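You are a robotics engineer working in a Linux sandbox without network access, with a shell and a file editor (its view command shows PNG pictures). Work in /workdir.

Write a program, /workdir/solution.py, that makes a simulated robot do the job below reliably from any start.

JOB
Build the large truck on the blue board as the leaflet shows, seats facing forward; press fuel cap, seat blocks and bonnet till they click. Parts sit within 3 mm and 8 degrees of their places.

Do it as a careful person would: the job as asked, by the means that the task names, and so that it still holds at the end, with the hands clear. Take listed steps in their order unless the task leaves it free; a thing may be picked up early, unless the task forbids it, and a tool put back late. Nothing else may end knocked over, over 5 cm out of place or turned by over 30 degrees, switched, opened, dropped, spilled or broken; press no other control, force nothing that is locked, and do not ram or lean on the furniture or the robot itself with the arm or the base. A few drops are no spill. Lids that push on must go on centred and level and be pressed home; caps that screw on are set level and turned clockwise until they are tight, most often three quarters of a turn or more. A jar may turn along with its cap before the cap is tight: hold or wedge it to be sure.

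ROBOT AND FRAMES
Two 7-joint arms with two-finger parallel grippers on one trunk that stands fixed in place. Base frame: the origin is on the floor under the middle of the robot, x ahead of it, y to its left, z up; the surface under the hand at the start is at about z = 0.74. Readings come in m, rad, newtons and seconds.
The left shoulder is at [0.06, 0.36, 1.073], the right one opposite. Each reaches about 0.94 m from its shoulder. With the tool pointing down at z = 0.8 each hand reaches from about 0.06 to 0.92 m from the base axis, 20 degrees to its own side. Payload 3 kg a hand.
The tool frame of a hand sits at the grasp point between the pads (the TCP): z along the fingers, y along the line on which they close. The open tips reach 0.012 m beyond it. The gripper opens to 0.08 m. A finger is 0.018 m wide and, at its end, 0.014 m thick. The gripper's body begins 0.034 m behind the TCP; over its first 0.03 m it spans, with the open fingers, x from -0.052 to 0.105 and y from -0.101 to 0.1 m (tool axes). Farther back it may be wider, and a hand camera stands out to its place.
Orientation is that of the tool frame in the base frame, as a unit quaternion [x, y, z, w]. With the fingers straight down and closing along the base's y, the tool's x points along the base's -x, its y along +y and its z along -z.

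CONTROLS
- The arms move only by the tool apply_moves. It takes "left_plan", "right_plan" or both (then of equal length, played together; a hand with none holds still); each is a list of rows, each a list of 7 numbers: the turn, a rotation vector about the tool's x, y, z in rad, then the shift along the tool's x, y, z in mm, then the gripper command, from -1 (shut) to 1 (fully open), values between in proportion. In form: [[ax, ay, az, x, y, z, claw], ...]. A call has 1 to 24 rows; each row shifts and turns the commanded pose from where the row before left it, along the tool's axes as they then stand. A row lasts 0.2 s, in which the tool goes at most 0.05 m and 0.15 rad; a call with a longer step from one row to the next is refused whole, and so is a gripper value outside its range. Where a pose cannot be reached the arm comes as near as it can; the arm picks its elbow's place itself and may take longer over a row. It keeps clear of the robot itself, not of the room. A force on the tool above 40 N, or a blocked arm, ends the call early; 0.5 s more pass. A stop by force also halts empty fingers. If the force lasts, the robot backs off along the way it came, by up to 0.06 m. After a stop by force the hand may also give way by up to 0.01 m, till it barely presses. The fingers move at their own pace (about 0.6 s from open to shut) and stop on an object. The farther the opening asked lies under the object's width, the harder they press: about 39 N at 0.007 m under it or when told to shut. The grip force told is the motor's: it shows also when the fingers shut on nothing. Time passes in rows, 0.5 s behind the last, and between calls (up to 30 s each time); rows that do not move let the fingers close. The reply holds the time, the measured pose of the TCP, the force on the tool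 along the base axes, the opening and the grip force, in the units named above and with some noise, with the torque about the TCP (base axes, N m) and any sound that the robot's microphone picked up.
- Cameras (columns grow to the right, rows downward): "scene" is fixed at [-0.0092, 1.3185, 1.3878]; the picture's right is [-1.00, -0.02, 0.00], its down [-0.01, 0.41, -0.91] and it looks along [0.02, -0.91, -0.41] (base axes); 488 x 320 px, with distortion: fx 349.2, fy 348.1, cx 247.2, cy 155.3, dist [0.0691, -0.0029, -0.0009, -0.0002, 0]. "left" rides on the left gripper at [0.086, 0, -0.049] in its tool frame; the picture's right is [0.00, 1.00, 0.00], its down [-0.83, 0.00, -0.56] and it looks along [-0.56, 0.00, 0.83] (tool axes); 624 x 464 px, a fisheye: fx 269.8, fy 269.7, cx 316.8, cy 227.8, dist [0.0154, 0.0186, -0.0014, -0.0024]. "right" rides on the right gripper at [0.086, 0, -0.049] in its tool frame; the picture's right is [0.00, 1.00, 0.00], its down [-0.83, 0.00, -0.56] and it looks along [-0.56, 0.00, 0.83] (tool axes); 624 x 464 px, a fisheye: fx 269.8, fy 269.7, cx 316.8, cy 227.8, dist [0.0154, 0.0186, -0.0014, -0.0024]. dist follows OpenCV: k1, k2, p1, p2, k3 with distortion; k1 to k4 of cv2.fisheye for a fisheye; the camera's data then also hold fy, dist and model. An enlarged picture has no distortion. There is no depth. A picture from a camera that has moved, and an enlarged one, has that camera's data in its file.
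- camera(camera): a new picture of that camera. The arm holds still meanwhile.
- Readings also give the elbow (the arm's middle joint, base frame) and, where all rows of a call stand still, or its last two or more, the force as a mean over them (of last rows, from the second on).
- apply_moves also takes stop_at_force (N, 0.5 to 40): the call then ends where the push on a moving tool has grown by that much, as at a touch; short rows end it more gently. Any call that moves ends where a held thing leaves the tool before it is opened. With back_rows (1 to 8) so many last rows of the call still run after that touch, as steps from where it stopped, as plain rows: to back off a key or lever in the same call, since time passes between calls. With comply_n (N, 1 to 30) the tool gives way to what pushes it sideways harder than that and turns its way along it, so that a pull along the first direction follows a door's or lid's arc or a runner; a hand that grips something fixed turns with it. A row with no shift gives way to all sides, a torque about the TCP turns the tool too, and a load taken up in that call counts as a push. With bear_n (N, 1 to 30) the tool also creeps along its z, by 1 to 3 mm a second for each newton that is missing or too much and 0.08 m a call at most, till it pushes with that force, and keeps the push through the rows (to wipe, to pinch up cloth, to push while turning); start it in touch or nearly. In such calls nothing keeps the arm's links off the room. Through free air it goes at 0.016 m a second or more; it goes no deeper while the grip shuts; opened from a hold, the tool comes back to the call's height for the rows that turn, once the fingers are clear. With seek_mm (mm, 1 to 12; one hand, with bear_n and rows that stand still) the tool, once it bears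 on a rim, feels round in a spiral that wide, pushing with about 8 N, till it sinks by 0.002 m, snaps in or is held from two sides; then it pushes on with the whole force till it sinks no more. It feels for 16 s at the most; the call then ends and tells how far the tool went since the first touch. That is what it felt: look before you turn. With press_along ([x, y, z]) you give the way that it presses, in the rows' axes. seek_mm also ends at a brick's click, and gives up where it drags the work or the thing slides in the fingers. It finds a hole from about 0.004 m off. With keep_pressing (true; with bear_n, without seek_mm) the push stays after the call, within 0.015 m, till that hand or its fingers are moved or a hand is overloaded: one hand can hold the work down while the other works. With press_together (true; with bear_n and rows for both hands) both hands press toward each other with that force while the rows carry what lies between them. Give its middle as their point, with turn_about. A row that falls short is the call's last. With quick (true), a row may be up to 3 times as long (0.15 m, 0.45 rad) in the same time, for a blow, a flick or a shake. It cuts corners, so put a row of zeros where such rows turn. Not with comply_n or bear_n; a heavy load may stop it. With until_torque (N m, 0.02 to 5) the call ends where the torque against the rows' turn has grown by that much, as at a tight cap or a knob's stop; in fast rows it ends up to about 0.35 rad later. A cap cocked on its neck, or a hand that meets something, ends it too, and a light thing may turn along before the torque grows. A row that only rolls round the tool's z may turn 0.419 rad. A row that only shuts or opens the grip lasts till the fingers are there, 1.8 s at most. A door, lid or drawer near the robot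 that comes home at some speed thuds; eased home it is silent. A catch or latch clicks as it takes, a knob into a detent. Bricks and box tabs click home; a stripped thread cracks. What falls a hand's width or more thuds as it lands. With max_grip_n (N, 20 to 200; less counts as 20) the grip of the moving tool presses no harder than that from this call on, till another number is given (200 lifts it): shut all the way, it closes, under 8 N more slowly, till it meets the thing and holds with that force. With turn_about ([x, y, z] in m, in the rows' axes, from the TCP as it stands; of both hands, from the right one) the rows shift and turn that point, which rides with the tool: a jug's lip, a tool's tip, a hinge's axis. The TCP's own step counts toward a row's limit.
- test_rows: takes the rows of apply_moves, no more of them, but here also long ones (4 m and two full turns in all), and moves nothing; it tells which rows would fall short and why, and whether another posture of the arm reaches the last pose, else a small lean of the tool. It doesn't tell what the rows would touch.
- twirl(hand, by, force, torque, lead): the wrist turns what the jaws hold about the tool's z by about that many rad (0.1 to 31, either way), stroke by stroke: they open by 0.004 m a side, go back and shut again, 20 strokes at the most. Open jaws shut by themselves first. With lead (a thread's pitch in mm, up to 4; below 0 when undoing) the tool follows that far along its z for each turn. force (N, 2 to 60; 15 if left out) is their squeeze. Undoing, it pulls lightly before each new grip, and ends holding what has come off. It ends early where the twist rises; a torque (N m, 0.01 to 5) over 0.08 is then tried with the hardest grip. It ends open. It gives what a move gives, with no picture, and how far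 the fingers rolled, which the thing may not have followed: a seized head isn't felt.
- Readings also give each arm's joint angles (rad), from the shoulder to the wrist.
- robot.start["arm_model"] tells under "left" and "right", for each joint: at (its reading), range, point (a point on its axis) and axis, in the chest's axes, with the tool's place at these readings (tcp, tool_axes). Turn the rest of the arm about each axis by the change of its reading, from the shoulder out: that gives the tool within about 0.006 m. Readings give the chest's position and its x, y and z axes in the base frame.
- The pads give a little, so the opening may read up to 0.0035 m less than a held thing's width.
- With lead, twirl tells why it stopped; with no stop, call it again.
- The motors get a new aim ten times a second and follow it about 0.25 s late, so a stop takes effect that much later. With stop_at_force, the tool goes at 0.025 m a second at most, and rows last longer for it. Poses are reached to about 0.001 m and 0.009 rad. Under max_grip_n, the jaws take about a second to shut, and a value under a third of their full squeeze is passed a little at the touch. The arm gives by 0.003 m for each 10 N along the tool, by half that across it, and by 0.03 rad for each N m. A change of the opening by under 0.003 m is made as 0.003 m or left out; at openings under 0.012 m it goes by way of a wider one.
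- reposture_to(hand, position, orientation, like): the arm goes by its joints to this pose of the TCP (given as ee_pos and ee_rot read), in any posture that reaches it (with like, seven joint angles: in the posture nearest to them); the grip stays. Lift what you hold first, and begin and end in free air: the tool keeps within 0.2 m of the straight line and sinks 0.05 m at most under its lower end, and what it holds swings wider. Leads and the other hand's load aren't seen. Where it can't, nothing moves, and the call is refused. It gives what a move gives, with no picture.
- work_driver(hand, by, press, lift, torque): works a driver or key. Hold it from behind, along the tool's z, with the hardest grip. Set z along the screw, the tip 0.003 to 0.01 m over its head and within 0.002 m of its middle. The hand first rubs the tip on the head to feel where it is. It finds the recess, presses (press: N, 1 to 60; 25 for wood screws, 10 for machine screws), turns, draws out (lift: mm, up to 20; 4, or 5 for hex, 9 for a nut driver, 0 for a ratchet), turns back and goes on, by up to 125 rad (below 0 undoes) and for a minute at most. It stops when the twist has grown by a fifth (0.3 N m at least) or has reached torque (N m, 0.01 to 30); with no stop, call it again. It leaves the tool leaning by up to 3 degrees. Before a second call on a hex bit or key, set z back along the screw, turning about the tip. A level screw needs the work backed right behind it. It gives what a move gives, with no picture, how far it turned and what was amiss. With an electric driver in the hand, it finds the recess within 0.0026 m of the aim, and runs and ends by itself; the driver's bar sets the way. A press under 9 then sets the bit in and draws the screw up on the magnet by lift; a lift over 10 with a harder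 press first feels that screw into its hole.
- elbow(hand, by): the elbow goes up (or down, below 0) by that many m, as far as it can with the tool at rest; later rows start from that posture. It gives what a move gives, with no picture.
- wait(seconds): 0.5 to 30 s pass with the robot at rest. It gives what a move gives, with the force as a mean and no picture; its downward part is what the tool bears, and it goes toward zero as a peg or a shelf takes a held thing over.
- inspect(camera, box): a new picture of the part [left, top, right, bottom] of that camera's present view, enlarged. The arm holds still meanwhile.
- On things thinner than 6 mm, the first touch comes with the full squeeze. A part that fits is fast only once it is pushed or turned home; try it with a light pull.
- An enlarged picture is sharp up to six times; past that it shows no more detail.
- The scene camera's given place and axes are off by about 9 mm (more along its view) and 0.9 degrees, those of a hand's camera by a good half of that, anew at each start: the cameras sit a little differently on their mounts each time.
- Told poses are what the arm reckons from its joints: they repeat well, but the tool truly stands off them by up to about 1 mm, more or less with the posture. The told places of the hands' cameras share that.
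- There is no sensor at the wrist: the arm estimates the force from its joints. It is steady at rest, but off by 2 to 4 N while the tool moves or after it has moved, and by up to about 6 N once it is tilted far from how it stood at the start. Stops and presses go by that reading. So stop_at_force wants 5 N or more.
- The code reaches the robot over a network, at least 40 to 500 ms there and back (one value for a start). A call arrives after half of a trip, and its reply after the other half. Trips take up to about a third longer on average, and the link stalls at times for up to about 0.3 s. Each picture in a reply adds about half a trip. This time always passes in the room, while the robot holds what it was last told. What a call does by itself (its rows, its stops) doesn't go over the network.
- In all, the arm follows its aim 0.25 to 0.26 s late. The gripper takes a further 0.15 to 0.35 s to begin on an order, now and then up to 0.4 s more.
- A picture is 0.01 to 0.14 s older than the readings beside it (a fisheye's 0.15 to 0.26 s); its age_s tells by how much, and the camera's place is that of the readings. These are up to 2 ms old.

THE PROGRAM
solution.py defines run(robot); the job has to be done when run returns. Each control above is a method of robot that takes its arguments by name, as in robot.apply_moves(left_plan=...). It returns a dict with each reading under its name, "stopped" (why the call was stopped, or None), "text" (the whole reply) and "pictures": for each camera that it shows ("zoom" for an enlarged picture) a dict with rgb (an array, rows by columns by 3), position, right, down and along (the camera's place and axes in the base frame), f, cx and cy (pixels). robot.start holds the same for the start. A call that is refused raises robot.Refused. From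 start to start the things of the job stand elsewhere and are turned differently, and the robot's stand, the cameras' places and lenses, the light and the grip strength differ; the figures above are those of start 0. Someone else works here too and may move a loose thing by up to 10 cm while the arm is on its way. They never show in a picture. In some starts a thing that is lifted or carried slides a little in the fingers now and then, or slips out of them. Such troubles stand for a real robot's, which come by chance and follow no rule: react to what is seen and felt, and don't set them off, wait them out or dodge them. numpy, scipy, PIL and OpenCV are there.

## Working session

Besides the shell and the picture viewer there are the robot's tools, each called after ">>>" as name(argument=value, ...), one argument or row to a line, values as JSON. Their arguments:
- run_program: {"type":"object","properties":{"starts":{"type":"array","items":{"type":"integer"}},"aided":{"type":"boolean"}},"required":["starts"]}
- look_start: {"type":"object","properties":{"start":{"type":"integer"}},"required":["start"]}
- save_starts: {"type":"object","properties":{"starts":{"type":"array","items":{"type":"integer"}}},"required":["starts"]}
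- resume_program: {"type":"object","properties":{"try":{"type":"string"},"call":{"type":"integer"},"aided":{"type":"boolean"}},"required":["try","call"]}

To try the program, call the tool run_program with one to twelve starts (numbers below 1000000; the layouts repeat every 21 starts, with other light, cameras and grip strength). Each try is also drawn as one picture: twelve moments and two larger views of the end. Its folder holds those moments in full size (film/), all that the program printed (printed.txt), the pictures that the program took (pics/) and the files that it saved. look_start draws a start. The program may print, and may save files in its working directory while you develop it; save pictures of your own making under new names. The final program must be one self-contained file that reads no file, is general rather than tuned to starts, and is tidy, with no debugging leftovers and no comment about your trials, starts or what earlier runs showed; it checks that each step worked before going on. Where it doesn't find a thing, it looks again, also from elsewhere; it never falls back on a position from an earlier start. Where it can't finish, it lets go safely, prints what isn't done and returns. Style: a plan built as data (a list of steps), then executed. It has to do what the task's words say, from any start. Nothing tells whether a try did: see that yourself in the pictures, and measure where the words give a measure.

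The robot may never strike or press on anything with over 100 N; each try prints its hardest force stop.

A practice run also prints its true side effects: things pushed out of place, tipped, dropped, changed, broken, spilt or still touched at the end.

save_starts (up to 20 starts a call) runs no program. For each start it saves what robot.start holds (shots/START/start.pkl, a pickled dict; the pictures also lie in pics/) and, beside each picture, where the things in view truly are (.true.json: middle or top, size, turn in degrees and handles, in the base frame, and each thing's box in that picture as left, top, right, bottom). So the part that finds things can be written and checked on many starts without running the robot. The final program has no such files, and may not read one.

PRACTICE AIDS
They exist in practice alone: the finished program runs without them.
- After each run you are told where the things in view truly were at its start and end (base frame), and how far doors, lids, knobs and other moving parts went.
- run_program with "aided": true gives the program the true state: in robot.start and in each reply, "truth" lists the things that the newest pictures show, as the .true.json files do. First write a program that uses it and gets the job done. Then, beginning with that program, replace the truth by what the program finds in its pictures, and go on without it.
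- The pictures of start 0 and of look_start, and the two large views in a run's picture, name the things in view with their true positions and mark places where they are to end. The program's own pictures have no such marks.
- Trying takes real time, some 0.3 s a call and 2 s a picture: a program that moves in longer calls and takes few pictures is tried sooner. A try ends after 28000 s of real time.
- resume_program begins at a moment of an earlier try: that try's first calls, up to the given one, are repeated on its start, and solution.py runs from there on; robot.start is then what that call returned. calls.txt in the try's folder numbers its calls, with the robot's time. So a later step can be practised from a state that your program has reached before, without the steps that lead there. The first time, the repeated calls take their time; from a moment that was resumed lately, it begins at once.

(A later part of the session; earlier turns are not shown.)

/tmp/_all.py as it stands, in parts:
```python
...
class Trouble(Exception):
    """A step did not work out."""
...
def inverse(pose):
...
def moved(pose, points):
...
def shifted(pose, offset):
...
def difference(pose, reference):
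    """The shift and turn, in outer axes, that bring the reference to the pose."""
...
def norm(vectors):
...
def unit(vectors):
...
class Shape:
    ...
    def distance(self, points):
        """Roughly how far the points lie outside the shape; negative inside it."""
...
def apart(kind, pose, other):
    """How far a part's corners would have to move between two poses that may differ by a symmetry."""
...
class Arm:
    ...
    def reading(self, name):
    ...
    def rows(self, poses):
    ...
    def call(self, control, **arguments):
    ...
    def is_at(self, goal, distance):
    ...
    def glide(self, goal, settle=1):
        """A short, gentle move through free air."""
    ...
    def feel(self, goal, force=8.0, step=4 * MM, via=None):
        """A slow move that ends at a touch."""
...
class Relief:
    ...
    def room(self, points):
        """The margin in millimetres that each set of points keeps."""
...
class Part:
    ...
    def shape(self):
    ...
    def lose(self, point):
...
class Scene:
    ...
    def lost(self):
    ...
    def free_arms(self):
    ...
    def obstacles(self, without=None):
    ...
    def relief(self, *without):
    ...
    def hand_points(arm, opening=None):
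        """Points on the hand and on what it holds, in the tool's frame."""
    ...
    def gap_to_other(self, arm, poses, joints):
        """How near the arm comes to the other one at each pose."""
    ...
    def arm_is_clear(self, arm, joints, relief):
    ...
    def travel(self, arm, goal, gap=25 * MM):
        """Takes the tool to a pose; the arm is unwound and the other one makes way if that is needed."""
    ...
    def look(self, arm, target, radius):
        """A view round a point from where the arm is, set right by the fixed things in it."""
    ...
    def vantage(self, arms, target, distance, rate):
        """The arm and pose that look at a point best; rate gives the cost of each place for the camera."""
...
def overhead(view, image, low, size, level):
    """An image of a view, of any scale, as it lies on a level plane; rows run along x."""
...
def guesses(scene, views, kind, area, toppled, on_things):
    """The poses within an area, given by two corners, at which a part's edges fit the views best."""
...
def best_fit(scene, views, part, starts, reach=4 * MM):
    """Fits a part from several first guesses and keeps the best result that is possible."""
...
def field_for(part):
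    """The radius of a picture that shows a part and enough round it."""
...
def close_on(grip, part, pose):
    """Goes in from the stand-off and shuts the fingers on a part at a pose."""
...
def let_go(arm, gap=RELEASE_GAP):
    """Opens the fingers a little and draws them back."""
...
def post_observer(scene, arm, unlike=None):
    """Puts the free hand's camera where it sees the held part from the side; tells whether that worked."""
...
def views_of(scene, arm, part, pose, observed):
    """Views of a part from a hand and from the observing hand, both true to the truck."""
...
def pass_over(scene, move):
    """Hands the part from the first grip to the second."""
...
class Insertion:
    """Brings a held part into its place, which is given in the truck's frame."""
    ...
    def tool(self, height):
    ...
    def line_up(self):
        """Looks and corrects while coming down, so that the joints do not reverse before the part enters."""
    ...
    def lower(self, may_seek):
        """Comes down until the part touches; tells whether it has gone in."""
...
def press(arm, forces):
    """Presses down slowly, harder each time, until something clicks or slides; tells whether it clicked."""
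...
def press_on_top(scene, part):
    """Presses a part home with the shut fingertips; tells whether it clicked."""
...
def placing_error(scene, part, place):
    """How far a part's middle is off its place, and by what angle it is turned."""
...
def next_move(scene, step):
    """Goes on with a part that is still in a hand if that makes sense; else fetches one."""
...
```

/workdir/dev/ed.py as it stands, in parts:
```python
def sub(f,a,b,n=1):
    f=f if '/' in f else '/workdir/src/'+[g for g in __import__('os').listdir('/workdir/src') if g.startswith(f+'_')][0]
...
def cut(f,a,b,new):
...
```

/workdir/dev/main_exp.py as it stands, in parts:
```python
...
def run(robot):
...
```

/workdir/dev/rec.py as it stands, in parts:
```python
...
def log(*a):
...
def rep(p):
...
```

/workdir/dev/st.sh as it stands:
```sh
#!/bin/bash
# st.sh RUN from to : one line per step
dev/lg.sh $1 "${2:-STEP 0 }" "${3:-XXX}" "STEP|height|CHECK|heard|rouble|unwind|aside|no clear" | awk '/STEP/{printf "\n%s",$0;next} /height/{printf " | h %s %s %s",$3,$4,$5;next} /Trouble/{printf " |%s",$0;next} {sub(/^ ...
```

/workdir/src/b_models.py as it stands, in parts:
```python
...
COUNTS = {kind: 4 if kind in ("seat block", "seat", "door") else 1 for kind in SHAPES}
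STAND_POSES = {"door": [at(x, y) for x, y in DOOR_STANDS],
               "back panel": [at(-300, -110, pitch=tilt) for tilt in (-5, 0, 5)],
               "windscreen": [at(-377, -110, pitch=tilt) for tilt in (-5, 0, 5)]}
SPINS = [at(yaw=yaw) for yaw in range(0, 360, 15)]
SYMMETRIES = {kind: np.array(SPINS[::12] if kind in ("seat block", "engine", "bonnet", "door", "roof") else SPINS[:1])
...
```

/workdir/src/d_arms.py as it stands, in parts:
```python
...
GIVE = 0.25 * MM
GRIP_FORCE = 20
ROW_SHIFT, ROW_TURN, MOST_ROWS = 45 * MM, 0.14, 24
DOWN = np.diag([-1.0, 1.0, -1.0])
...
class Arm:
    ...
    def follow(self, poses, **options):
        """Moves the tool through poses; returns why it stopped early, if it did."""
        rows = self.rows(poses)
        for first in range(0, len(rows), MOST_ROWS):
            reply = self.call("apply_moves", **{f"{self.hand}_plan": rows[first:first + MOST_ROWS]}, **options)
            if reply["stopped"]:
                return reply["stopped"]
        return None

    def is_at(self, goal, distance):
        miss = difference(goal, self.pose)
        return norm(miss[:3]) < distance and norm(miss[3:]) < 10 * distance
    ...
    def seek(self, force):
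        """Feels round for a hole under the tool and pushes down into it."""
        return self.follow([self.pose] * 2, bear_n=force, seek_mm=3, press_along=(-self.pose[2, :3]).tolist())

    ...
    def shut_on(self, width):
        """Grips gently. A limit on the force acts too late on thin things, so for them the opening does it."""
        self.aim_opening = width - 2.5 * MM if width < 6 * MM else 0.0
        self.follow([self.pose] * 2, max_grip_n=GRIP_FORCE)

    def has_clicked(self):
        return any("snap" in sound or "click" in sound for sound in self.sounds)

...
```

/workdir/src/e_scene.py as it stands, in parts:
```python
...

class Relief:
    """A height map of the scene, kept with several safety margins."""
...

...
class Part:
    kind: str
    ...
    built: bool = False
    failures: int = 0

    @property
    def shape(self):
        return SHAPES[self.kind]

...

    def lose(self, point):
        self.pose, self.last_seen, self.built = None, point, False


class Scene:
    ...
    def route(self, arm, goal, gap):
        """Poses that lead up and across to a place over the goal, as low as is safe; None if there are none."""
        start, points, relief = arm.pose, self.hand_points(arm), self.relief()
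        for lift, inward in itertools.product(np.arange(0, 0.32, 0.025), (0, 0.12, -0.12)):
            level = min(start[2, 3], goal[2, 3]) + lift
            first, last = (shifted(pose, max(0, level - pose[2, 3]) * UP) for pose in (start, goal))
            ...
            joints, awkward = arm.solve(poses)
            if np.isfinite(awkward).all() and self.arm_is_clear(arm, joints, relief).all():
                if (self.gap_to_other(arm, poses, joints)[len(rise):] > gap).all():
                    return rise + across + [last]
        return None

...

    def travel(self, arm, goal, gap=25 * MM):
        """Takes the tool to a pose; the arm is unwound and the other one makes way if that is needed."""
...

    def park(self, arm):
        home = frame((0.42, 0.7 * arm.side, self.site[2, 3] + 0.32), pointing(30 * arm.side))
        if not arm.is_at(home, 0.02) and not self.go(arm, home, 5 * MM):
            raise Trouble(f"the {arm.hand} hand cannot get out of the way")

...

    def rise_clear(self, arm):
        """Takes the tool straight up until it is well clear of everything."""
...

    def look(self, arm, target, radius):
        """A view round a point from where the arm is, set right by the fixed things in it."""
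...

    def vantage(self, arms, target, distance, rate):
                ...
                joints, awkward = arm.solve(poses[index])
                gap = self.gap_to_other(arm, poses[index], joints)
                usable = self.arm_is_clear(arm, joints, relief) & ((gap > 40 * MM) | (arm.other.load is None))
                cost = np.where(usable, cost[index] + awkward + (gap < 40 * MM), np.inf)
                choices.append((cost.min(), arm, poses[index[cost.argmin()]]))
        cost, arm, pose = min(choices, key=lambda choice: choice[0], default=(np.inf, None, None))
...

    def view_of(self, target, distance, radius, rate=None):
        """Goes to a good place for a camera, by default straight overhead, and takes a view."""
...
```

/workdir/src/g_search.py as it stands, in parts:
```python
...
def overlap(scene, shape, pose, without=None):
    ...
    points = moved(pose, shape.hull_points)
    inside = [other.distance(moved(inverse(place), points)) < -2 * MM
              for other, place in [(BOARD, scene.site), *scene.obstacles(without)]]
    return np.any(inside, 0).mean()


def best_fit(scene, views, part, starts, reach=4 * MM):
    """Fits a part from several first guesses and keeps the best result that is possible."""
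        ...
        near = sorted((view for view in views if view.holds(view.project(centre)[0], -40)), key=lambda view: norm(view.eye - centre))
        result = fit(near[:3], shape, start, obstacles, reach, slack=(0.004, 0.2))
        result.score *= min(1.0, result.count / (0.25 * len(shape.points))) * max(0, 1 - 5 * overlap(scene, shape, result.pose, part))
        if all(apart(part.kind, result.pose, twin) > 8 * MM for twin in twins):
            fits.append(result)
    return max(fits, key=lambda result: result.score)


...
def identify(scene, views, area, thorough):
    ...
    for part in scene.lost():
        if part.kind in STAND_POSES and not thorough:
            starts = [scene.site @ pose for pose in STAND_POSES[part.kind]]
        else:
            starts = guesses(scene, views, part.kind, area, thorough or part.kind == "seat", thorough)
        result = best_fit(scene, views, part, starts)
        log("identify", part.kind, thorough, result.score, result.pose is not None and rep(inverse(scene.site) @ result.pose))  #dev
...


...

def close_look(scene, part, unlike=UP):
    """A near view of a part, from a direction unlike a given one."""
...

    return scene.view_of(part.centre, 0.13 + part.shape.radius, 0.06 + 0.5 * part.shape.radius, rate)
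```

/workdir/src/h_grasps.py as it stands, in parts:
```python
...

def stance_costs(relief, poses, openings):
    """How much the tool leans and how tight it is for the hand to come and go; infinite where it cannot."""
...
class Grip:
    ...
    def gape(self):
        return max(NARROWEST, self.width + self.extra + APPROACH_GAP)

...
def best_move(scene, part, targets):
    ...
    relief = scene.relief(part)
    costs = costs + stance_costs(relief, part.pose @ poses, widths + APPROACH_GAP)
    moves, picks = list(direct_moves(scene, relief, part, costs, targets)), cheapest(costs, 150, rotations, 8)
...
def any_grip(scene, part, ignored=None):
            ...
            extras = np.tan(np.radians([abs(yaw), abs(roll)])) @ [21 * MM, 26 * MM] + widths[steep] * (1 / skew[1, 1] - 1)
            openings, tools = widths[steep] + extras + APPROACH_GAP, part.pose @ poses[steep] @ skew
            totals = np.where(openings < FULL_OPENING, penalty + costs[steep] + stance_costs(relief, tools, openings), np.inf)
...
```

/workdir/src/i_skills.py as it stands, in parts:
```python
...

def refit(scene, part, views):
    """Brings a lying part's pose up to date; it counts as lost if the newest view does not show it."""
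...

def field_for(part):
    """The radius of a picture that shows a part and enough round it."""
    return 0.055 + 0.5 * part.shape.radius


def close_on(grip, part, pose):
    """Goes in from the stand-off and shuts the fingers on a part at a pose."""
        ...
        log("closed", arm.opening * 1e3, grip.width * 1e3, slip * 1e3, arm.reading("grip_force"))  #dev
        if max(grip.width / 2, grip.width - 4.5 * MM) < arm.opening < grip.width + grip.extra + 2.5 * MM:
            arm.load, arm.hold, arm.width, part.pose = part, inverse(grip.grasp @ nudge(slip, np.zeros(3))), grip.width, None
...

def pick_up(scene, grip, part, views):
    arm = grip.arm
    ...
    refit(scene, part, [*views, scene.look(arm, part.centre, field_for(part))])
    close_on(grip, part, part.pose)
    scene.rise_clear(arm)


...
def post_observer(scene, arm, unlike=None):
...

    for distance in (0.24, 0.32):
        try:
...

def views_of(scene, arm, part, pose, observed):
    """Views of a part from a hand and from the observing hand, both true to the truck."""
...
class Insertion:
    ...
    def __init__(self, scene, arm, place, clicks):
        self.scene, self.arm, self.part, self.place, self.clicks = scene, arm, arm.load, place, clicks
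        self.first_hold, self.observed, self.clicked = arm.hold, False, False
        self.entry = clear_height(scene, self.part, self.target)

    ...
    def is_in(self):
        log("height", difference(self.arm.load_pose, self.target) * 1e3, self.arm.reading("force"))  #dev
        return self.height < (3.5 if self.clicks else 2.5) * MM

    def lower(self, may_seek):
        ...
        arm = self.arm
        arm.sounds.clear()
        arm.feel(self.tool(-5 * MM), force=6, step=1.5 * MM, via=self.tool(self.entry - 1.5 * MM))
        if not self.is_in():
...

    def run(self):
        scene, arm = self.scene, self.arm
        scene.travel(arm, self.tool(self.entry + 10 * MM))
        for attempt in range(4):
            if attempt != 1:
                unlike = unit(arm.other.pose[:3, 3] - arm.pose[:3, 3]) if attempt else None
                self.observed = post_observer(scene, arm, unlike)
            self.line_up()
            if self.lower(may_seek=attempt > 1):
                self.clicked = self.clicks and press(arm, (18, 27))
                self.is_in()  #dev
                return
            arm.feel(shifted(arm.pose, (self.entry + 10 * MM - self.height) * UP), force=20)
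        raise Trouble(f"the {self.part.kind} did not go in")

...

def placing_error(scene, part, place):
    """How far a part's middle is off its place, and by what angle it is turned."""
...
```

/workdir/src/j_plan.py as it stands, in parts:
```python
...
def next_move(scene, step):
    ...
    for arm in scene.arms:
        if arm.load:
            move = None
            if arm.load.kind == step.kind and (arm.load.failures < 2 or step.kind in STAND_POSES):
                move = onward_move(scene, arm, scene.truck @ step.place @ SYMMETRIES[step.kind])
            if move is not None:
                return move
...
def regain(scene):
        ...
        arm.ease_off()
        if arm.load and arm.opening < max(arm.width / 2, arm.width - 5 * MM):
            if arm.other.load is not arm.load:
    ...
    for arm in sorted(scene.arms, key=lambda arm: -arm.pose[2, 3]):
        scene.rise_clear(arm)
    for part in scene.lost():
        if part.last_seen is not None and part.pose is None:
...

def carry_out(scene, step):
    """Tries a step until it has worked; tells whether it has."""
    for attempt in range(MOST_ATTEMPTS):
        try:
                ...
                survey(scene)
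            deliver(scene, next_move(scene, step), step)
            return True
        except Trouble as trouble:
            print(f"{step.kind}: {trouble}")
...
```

```bash
cd /workdir && export OMP_NUM_THREADS=1 OPENBLAS_NUM_THREADS=1 && cp -r src /tmp/src_019 && python3 - <<'E'
import sys; sys.path.insert(0,'dev')
from ed import *
# ---- models
cut('b','STAND_POSES = {','SPINS = [','''STAND_POSES = {"door": [at(x, y) for x, y in DOOR_STANDS],
               "back panel": [at(-300, -110)], "windscreen": [at(-377, -110)]}
LEANS = np.array([at(pitch=tilt) for tilt in (0, -4.5, 4.5)])
''')
# ---- arms
sub('d','GRIP_FORCE = 20\n','GRIP_FORCE, THIN = 20, 5 * MM\n')
sub('d','''        rows = self.rows(poses)
        for first in range(0, len(rows), MOST_ROWS):
            reply = self.call("apply_moves", **{f"{self.hand}_plan": rows[first:first + MOST_ROWS]}, **options)
            if reply["stopped"]:
                return reply["stopped"]
        return None
''','''        rows = self.rows(poses)
        for first in range(0, len(rows), MOST_ROWS):
            if first and not self.is_at(poses[first - 1], 12 * MM):
                break
            reply = self.call("apply_moves", **{f"{self.hand}_plan": rows[first:first + MOST_ROWS]}, **options)
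            if reply["stopped"]:
                return reply["stopped"]
        return None
''')
sub('d','''        """Moves the tool through poses; returns why it stopped early, if it did."""''','''        """Moves the tool through poses for as long as it keeps to them; returns why it was stopped, if it was."""''')
sub('d','seek_mm=3','seek_mm=2')
sub('d','if width < 6 * MM else 0.0','if width < THIN else 0.0')
sub('d','''    def has_clicked(self):''','''    def grips(self, width):
        """Whether the fingers are held apart by something about this wide."""
        return self.opening > max(width / 2, width - 4.5 * MM)

    def has_clicked(self):''')
# ---- scene
sub('e','''class Relief:''','''ARM_GAP = 45 * MM


class Relief:''')
sub('e','''            if np.isfinite(awkward).all() and self.arm_is_clear(arm, joints, relief).all():
                if (self.gap_to_other(arm, poses, joints)[len(rise):] > gap).all():
                    return rise + across + [last]
''','''            leaving = norm(poses[:, :3, 3] - start[:3, 3]) < 0.1
            if (np.isfinite(awkward) & self.arm_is_clear(arm, joints, relief) | leaving).all():
                if (self.gap_to_other(arm, poses, joints) > np.where(leaving, first_gap, gap)).all():
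                    return rise + across + [last]
''')
sub('e','''        start, points, relief = arm.pose, self.hand_points(arm), self.relief()
''','''        start, points, relief = arm.pose, self.hand_points(arm), self.relief()
        first_gap = min(gap, self.gap_to_other(arm, start[None], arm.reading("joint angles")[None])[0] - 10 * MM)
''')
sub('e','def travel(self, arm, goal, gap=25 * MM):','def travel(self, arm, goal, gap=ARM_GAP):')
sub('e','''        if not arm.is_at(home, 0.02) and not self.go(arm, home, 5 * MM):
''','''        if not arm.is_at(home, 0.02) and not any(self.go(arm, home, gap) for gap in (ARM_GAP, 5 * MM)):
''')
cut('e','    def rise_clear(self, arm):','    def look(','''    def way_up(self, arm):
        """How far the tool has to rise to be well clear of everything."""
        points = np.vstack([self.hand_points(arm), self.hand_points(arm, FULL_OPENING)])
        heights = np.arange(0, 0.2, 0.005)
        return heights[np.argmax(self.relief().room(moved(shifted(arm.pose, heights[:, None] * UP), points)) >= 20)]

    def rise_clear(self, arm):
        height = self.way_up(arm)
        if height:
            arm.glide(shifted(arm.pose, height * UP), settle=0)

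''')
sub('e','''                gap = self.gap_to_other(arm, poses[index], joints)
                usable = self.arm_is_clear(arm, joints, relief) & ((gap > 40 * MM) | (arm.other.load is None))
                cost = np.where(usable, cost[index] + awkward + (gap < 40 * MM), np.inf)
''','''                crowded = self.gap_to_other(arm, poses[index], joints) < ARM_GAP + 15 * MM
                usable = self.arm_is_clear(arm, joints, relief) & (~crowded | (arm.other.load is None))
                cost = np.where(usable, cost[index] + awkward + crowded, np.inf)
''')
cut('e','    def view_of(self',None,'''    def take_vantage(self, arms, target, distance, rate):
        """Brings a camera to a good place, farther off if need be, and returns its arm."""
        for farther in (1, 1.2, 1.35):
            try:
                arm, pose = self.vantage(arms, target, farther * distance, rate)
                self.travel(arm, pose)
                return arm
            except Trouble as trouble:
                log("no vantage", farther, trouble)  #dev
                continue
        raise Trouble("no camera gets a view of the place")

    def view_of(self, target, distance, radius, rate=None):
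        """Takes a view from a good place, by default from straight overhead."""
        rate = rate or (lambda eyes: 30 * (1 - unit(eyes - target)[:, 2]))
        return self.look(self.take_vantage(self.free_arms(), target, distance, rate), target, radius)
''')
sub('e','''    failures: int = 0

''','''    failures: int = 0
    not_at: tuple = ()

''')
sub('e','''        self.pose, self.last_seen, self.built = None, point, False
''','''        self.not_at += () if self.pose is None else (self.pose,)
        self.pose, self.last_seen = None, point
''')
# ---- search
sub('g','''    inside = [other.distance(moved(inverse(place), points)) < -2 * MM
              for other, place in [(BOARD, scene.site), *scene.obstacles(without)]]
''','''    inside = [other.distance(moved(inverse(place), points)) < -2 * MM
              for other, place in [(BOARD, scene.site), (LEAFLET, scene.leaflet), *scene.obstacles(without)] if place is not None]
''')
sub('g','def best_fit(scene, views, part, starts, reach=4 * MM):','def best_fit(scene, views, part, starts, reach=4 * MM, slack=(4 * MM, 0.2)):')
sub('g','''obstacles, reach, slack=(0.004, 0.2))
''','''obstacles, reach, slack)
''')
sub('g','''        if all(apart(part.kind, result.pose, twin) > 8 * MM for twin in twins):
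''','''        if part.pose is None:
            result.score *= 0.7 ** sum(apart(part.kind, result.pose, empty) < 8 * MM for empty in part.not_at)
        if all(apart(part.kind, result.pose, twin) > 8 * MM for twin in twins):
''')
sub('g','''        if part.kind in STAND_POSES and not thorough:
            starts = [scene.site @ pose for pose in STAND_POSES[part.kind]]
        else:
            starts = guesses(scene, views, part.kind, area, thorough or part.kind == "seat", thorough)
''','''        starts = [scene.truck @ step.place for step in PLAN if step.kind == part.kind and part.not_at]
        if part.kind in STAND_POSES and not thorough:
            starts += [scene.site @ pose @ lean for pose in STAND_POSES[part.kind] for lean in LEANS]
        else:
            starts += guesses(scene, views, part.kind, area, thorough or part.kind == "seat", thorough)
''')
sub('g','''def close_look(''','''def field_for(part):
    """The radius of a picture that shows a part and enough round it."""
    return 0.055 + 0.5 * part.shape.radius


def close_look(''')
sub('g','0.13 + part.shape.radius, 0.06 + 0.5 * part.shape.radius, rate)','0.13 + part.shape.radius, field_for(part), rate)')
# ---- grasps
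sub('h','''def stance_costs(''','''def gape_for(width):
    """The opening with which the fingers come in; it is wider for a thin panel, which may lean."""
    return np.where(width < THIN, 20 * MM, np.maximum(NARROWEST, width + APPROACH_GAP))


def stance_costs(''')
sub('h','return max(NARROWEST, self.width + self.extra + APPROACH_GAP)','return float(gape_for(self.width)) + self.extra')
sub('h','stance_costs(relief, part.pose @ poses, widths + APPROACH_GAP)','stance_costs(relief, part.pose @ poses, gape_for(widths))')
sub('h','openings, tools = widths[steep] + extras + APPROACH_GAP,','openings, tools = gape_for(widths[steep]) + extras,')
# ---- skills
cut('i','def refit(','def close_on(','''def stand_of(scene, part):
    """The upright pose of a part that is in its stand, else None."""
    stands = [scene.site @ pose for pose in STAND_POSES.get(part.kind, ())]
    return next((stand for stand in stands if apart(part.kind, stand, part.pose) < 9 * MM), None)


def refit(scene, part, views):
    """Brings a lying part's pose up to date; it counts as lost if the newest view does not show it.

    A part in its stand is taken to be upright: the fingers right it, and only then does it slide out.
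    """
    stand = stand_of(scene, part)
    result = best_fit(scene, views[-1:], part, [part.pose] if stand is None else stand @ LEANS)
    log("refit", part.kind, result.score, result.pose is not None and difference(result.pose, part.pose) * 1e3)  #dev
    if result.score < FAIR_FIT:
        part.lose(part.centre)
        raise Trouble(f"the {part.kind} was not where it had been")
    if len(views) > 1 and stand is None:
        result = fit(views, part.shape, part.pose, scene.obstacles(part), 2.5 * MM, slack=(4 * MM, 0.2))
        log("  joint", result.score, difference(result.pose, part.pose) * 1e3, rep(inverse(scene.site) @ result.pose))  #dev
    part.pose = result.pose
    stand = stand_of(scene, part)
    part.pose = result.pose if stand is None else stand


def measure(scene, part):
    """Looks at a lying part, from two sides unless it is in its stand, and returns the views."""
    views = [close_look(scene, part)]
    refit(scene, part, views)
    if stand_of(scene, part) is None:
        views.append(close_look(scene, part, unit(views[0].eye - part.centre)))
        refit(scene, part, views)
    return views


''')
sub('i','''        if max(grip.width / 2, grip.width - 4.5 * MM) < arm.opening < grip.width + grip.extra + 2.5 * MM:''','''        if arm.grips(grip.width) and arm.opening < grip.width + grip.extra + 2.5 * MM:''')
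sub('i','''def pick_up(''','''def draw_up(arm, height):
    """Lifts a held part by feel. If it sticks it is set back and let go, so that nothing is lifted with it."""
    part, start = arm.load, arm.pose
    stopped = height > MM and arm.feel(shifted(start, height * UP), force=min(18, 9 + 2 * part.failures), step=3 * MM)
    if not arm.grips(arm.width):
        raise Trouble(f"the {part.kind} slipped out of the fingers")
    if stopped:
        arm.feel(start, step=2 * MM)
        part.pose = arm.load_pose
        let_go(arm)
        raise Trouble(f"the {part.kind} stuck")


def pick_up(''')
sub('i','''    close_on(grip, part, part.pose)
    scene.rise_clear(arm)
''','''    close_on(grip, part, part.pose)
    draw_up(arm, scene.way_up(arm))
''')
cut('i','    for distance in (0.24, 0.32):','def views_of(','''    try:
        scene.take_vantage([arm.other], centre, 0.27, rate)
    except Trouble:
        return False
    return True


''')
sub('i','''        self.first_hold, self.observed, self.clicked = arm.hold, False, False
''','''        self.first_hold, self.observed = arm.hold, False
''')
sub('i','''        return self.height < (3.5 if self.clicks else 2.5) * MM
''','''        return self.height < 3.5 * MM or self.arm.has_clicked() if self.clicks else self.height < 2.5 * MM
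''')
sub('i','''        arm.sounds.clear()
        arm.feel(self.tool(-5 * MM)''','''        arm.feel(self.tool(-5 * MM)''')
cut('i','''        scene.travel(arm, self.tool(self.entry + 10 * MM))
        for attempt''','''        raise Trouble(f"the {self.part.kind} did not go in")''','''        scene.travel(arm, self.tool(self.entry + 10 * MM))
        arm.sounds.clear()
        for attempt in range(4):
            if attempt != 1:
                unlike = unit(arm.other.pose[:3, 3] - arm.pose[:3, 3]) if attempt else None
                self.observed = post_observer(scene, arm, unlike)
            self.line_up()
            if self.lower(may_seek=attempt > 0):
                return self.clicks and press(arm, (18, 27))
            draw_up(arm, self.entry + 10 * MM - self.height)
''')
sub('i','''    def run(self):
        scene, arm''','''    def run(self):
        """Puts the part in, and presses it if it has to click; tells whether it has clicked."""
        scene, arm''')
cut('i','def placing_error(',None,'''def is_in_place(scene, step, pose):
    """Whether a pose is that of a step's place, or just short of its click."""
    targets, centre = scene.truck @ step.place @ SYMMETRIES[step.kind], SHAPES[step.kind].centre
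    offset, turn = moved(pose, centre) - moved(targets[0], centre), norm(difference(targets, pose)[:, 3:]).min()
    if step.kind in ("fuel cap", "spare tyre"):
        turn = np.arccos(min(1.0, np.abs(targets[:, :3, 2] @ pose[:3, 2]).max()))
    return norm(offset * [1, 1, 0.55 if step.clicks else 1]) < 2.5 * MM and turn < np.radians(6)


def confirm(scene, part, step, views=None):
    """Makes sure by sight that a part sits in its place. In doubt it looks again from two good sides."""
    for views in [views] * bool(views) + [None]:
        if views is None:
            views = [close_look(scene, part)]
            views.append(close_look(scene, part, unit(views[0].eye - part.centre)))
        target = scene.truck @ step.place @ min(SYMMETRIES[part.kind], key=lambda turn: norm(
            difference(scene.truck @ step.place @ turn, part.pose)[3:]))
        right = best_fit(scene, views, part, [target], 1.5 * MM, (MM, 0.02))
        other = best_fit(scene, views, part, [part.pose, *(target @ MISFITS)], 3 * MM)
        result = other if other.score > 1.15 * right.score else right
        log("CHECK", part.kind, right.score, other.score, result.count, result.pose is not None and difference(result.pose, target) * 1e3)  #dev
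        if result.score > 0.75 * FAIR_FIT and is_in_place(scene, step, result.pose):
            part.pose = result.pose
            return
    if result.score < 0.75 * FAIR_FIT:
        part.lose(part.centre)
        raise Trouble(f"the {part.kind} did not stay in its place")
    part.pose = result.pose
    raise Trouble(f"the {part.kind} sits badly")


def deliver(scene, move, step):
    """Fits a part that has been picked up, lets go of it and makes sure that it has clicked or sits right."""
    part, arm = move.part, move.grips[-1].arm
    place = inverse(scene.truck) @ move.target
    if move.meeting is not None:
        pass_over(scene, move)
    insertion = Insertion(scene, arm, place, step.clicks)
    clicked = insertion.run()
    part.pose = insertion.target if clicked else arm.load_pose
    part.built = clicked
    let_go(arm)
    views = None if clicked else views_of(scene, arm, part, part.pose, insertion.observed)
    scene.rise_clear(arm)
    if not clicked:
        confirm(scene, part, step, views)
        if step.clicks and not press_on_top(scene, part):
            raise Trouble(f"the {part.kind} did not click")
    part.pose, part.built = insertion.target, True
''')
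# ---- plan
sub('j','''        if arm.load and arm.opening < max(arm.width / 2, arm.width - 5 * MM):''','''        if arm.load and not arm.grips(arm.width):''')
sub('j','''        scene.rise_clear(arm)
    for part in scene.lost():''','''        if arm.load:
            draw_up(arm, scene.way_up(arm))
        else:
            scene.rise_clear(arm)
    for part in scene.lost():''')
sub('j','''def carry_out(scene, step):
    """Tries a step until it has worked; tells whether it has."""
''','''def turns_out_done(scene, step):
    """Whether a part is in the step's place already, although the last attempt seemed to fail."""
    for part in scene.parts:
        if part.kind == step.kind and part.pose is not None and is_in_place(scene, step, part.pose):
            if not part.built and not step.clicks:
                confirm(scene, part, step)
                part.built = True
            return part.built
    return False


def carry_out(scene, step):
    """Tries a step until it has worked; tells whether it has."""
    for arm in scene.arms:
        arm.misses.clear()
''')
sub('j','''            deliver(scene, next_move(scene, step), step)
            return True
        except Trouble as trouble:''','''            if not turns_out_done(scene, step):
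                deliver(scene, next_move(scene, step), step)
            return True
        except Trouble as trouble:''')
E
sed -i 's/"STEP|height|CHECK|heard|rouble|unwind|aside|no clear"/"STEP|height|CHECK|heard|rouble|unwind|aside|no clear|1.35"/' dev/st.sh; python3 dev/build.py dev/main_exp.py runs/019_start1/cp_s18.pkl; python3 -m pyflakes solution.py 2>&1 | head
```

```text
resume at call 798
2333 lines
python3.13: No module named pyflakes
```

```bash
cd /workdir; ls; wc -l src/*.py; ls runs | tail -8
```

```text
dev
pics
runs
shots
solution.py
src
start0
   259 src/a_geometry.py
   118 src/b_models.py
   271 src/c_vision.py
   264 src/d_arms.py
   286 src/e_scene.py
    99 src/f_setup.py
   236 src/g_search.py
   231 src/h_grasps.py
   346 src/i_skills.py
   137 src/j_plan.py
  2247 total
015_start0
016_start0
017_start0
018_start0
019_start0
019_start1
020_start0
021_start0
```

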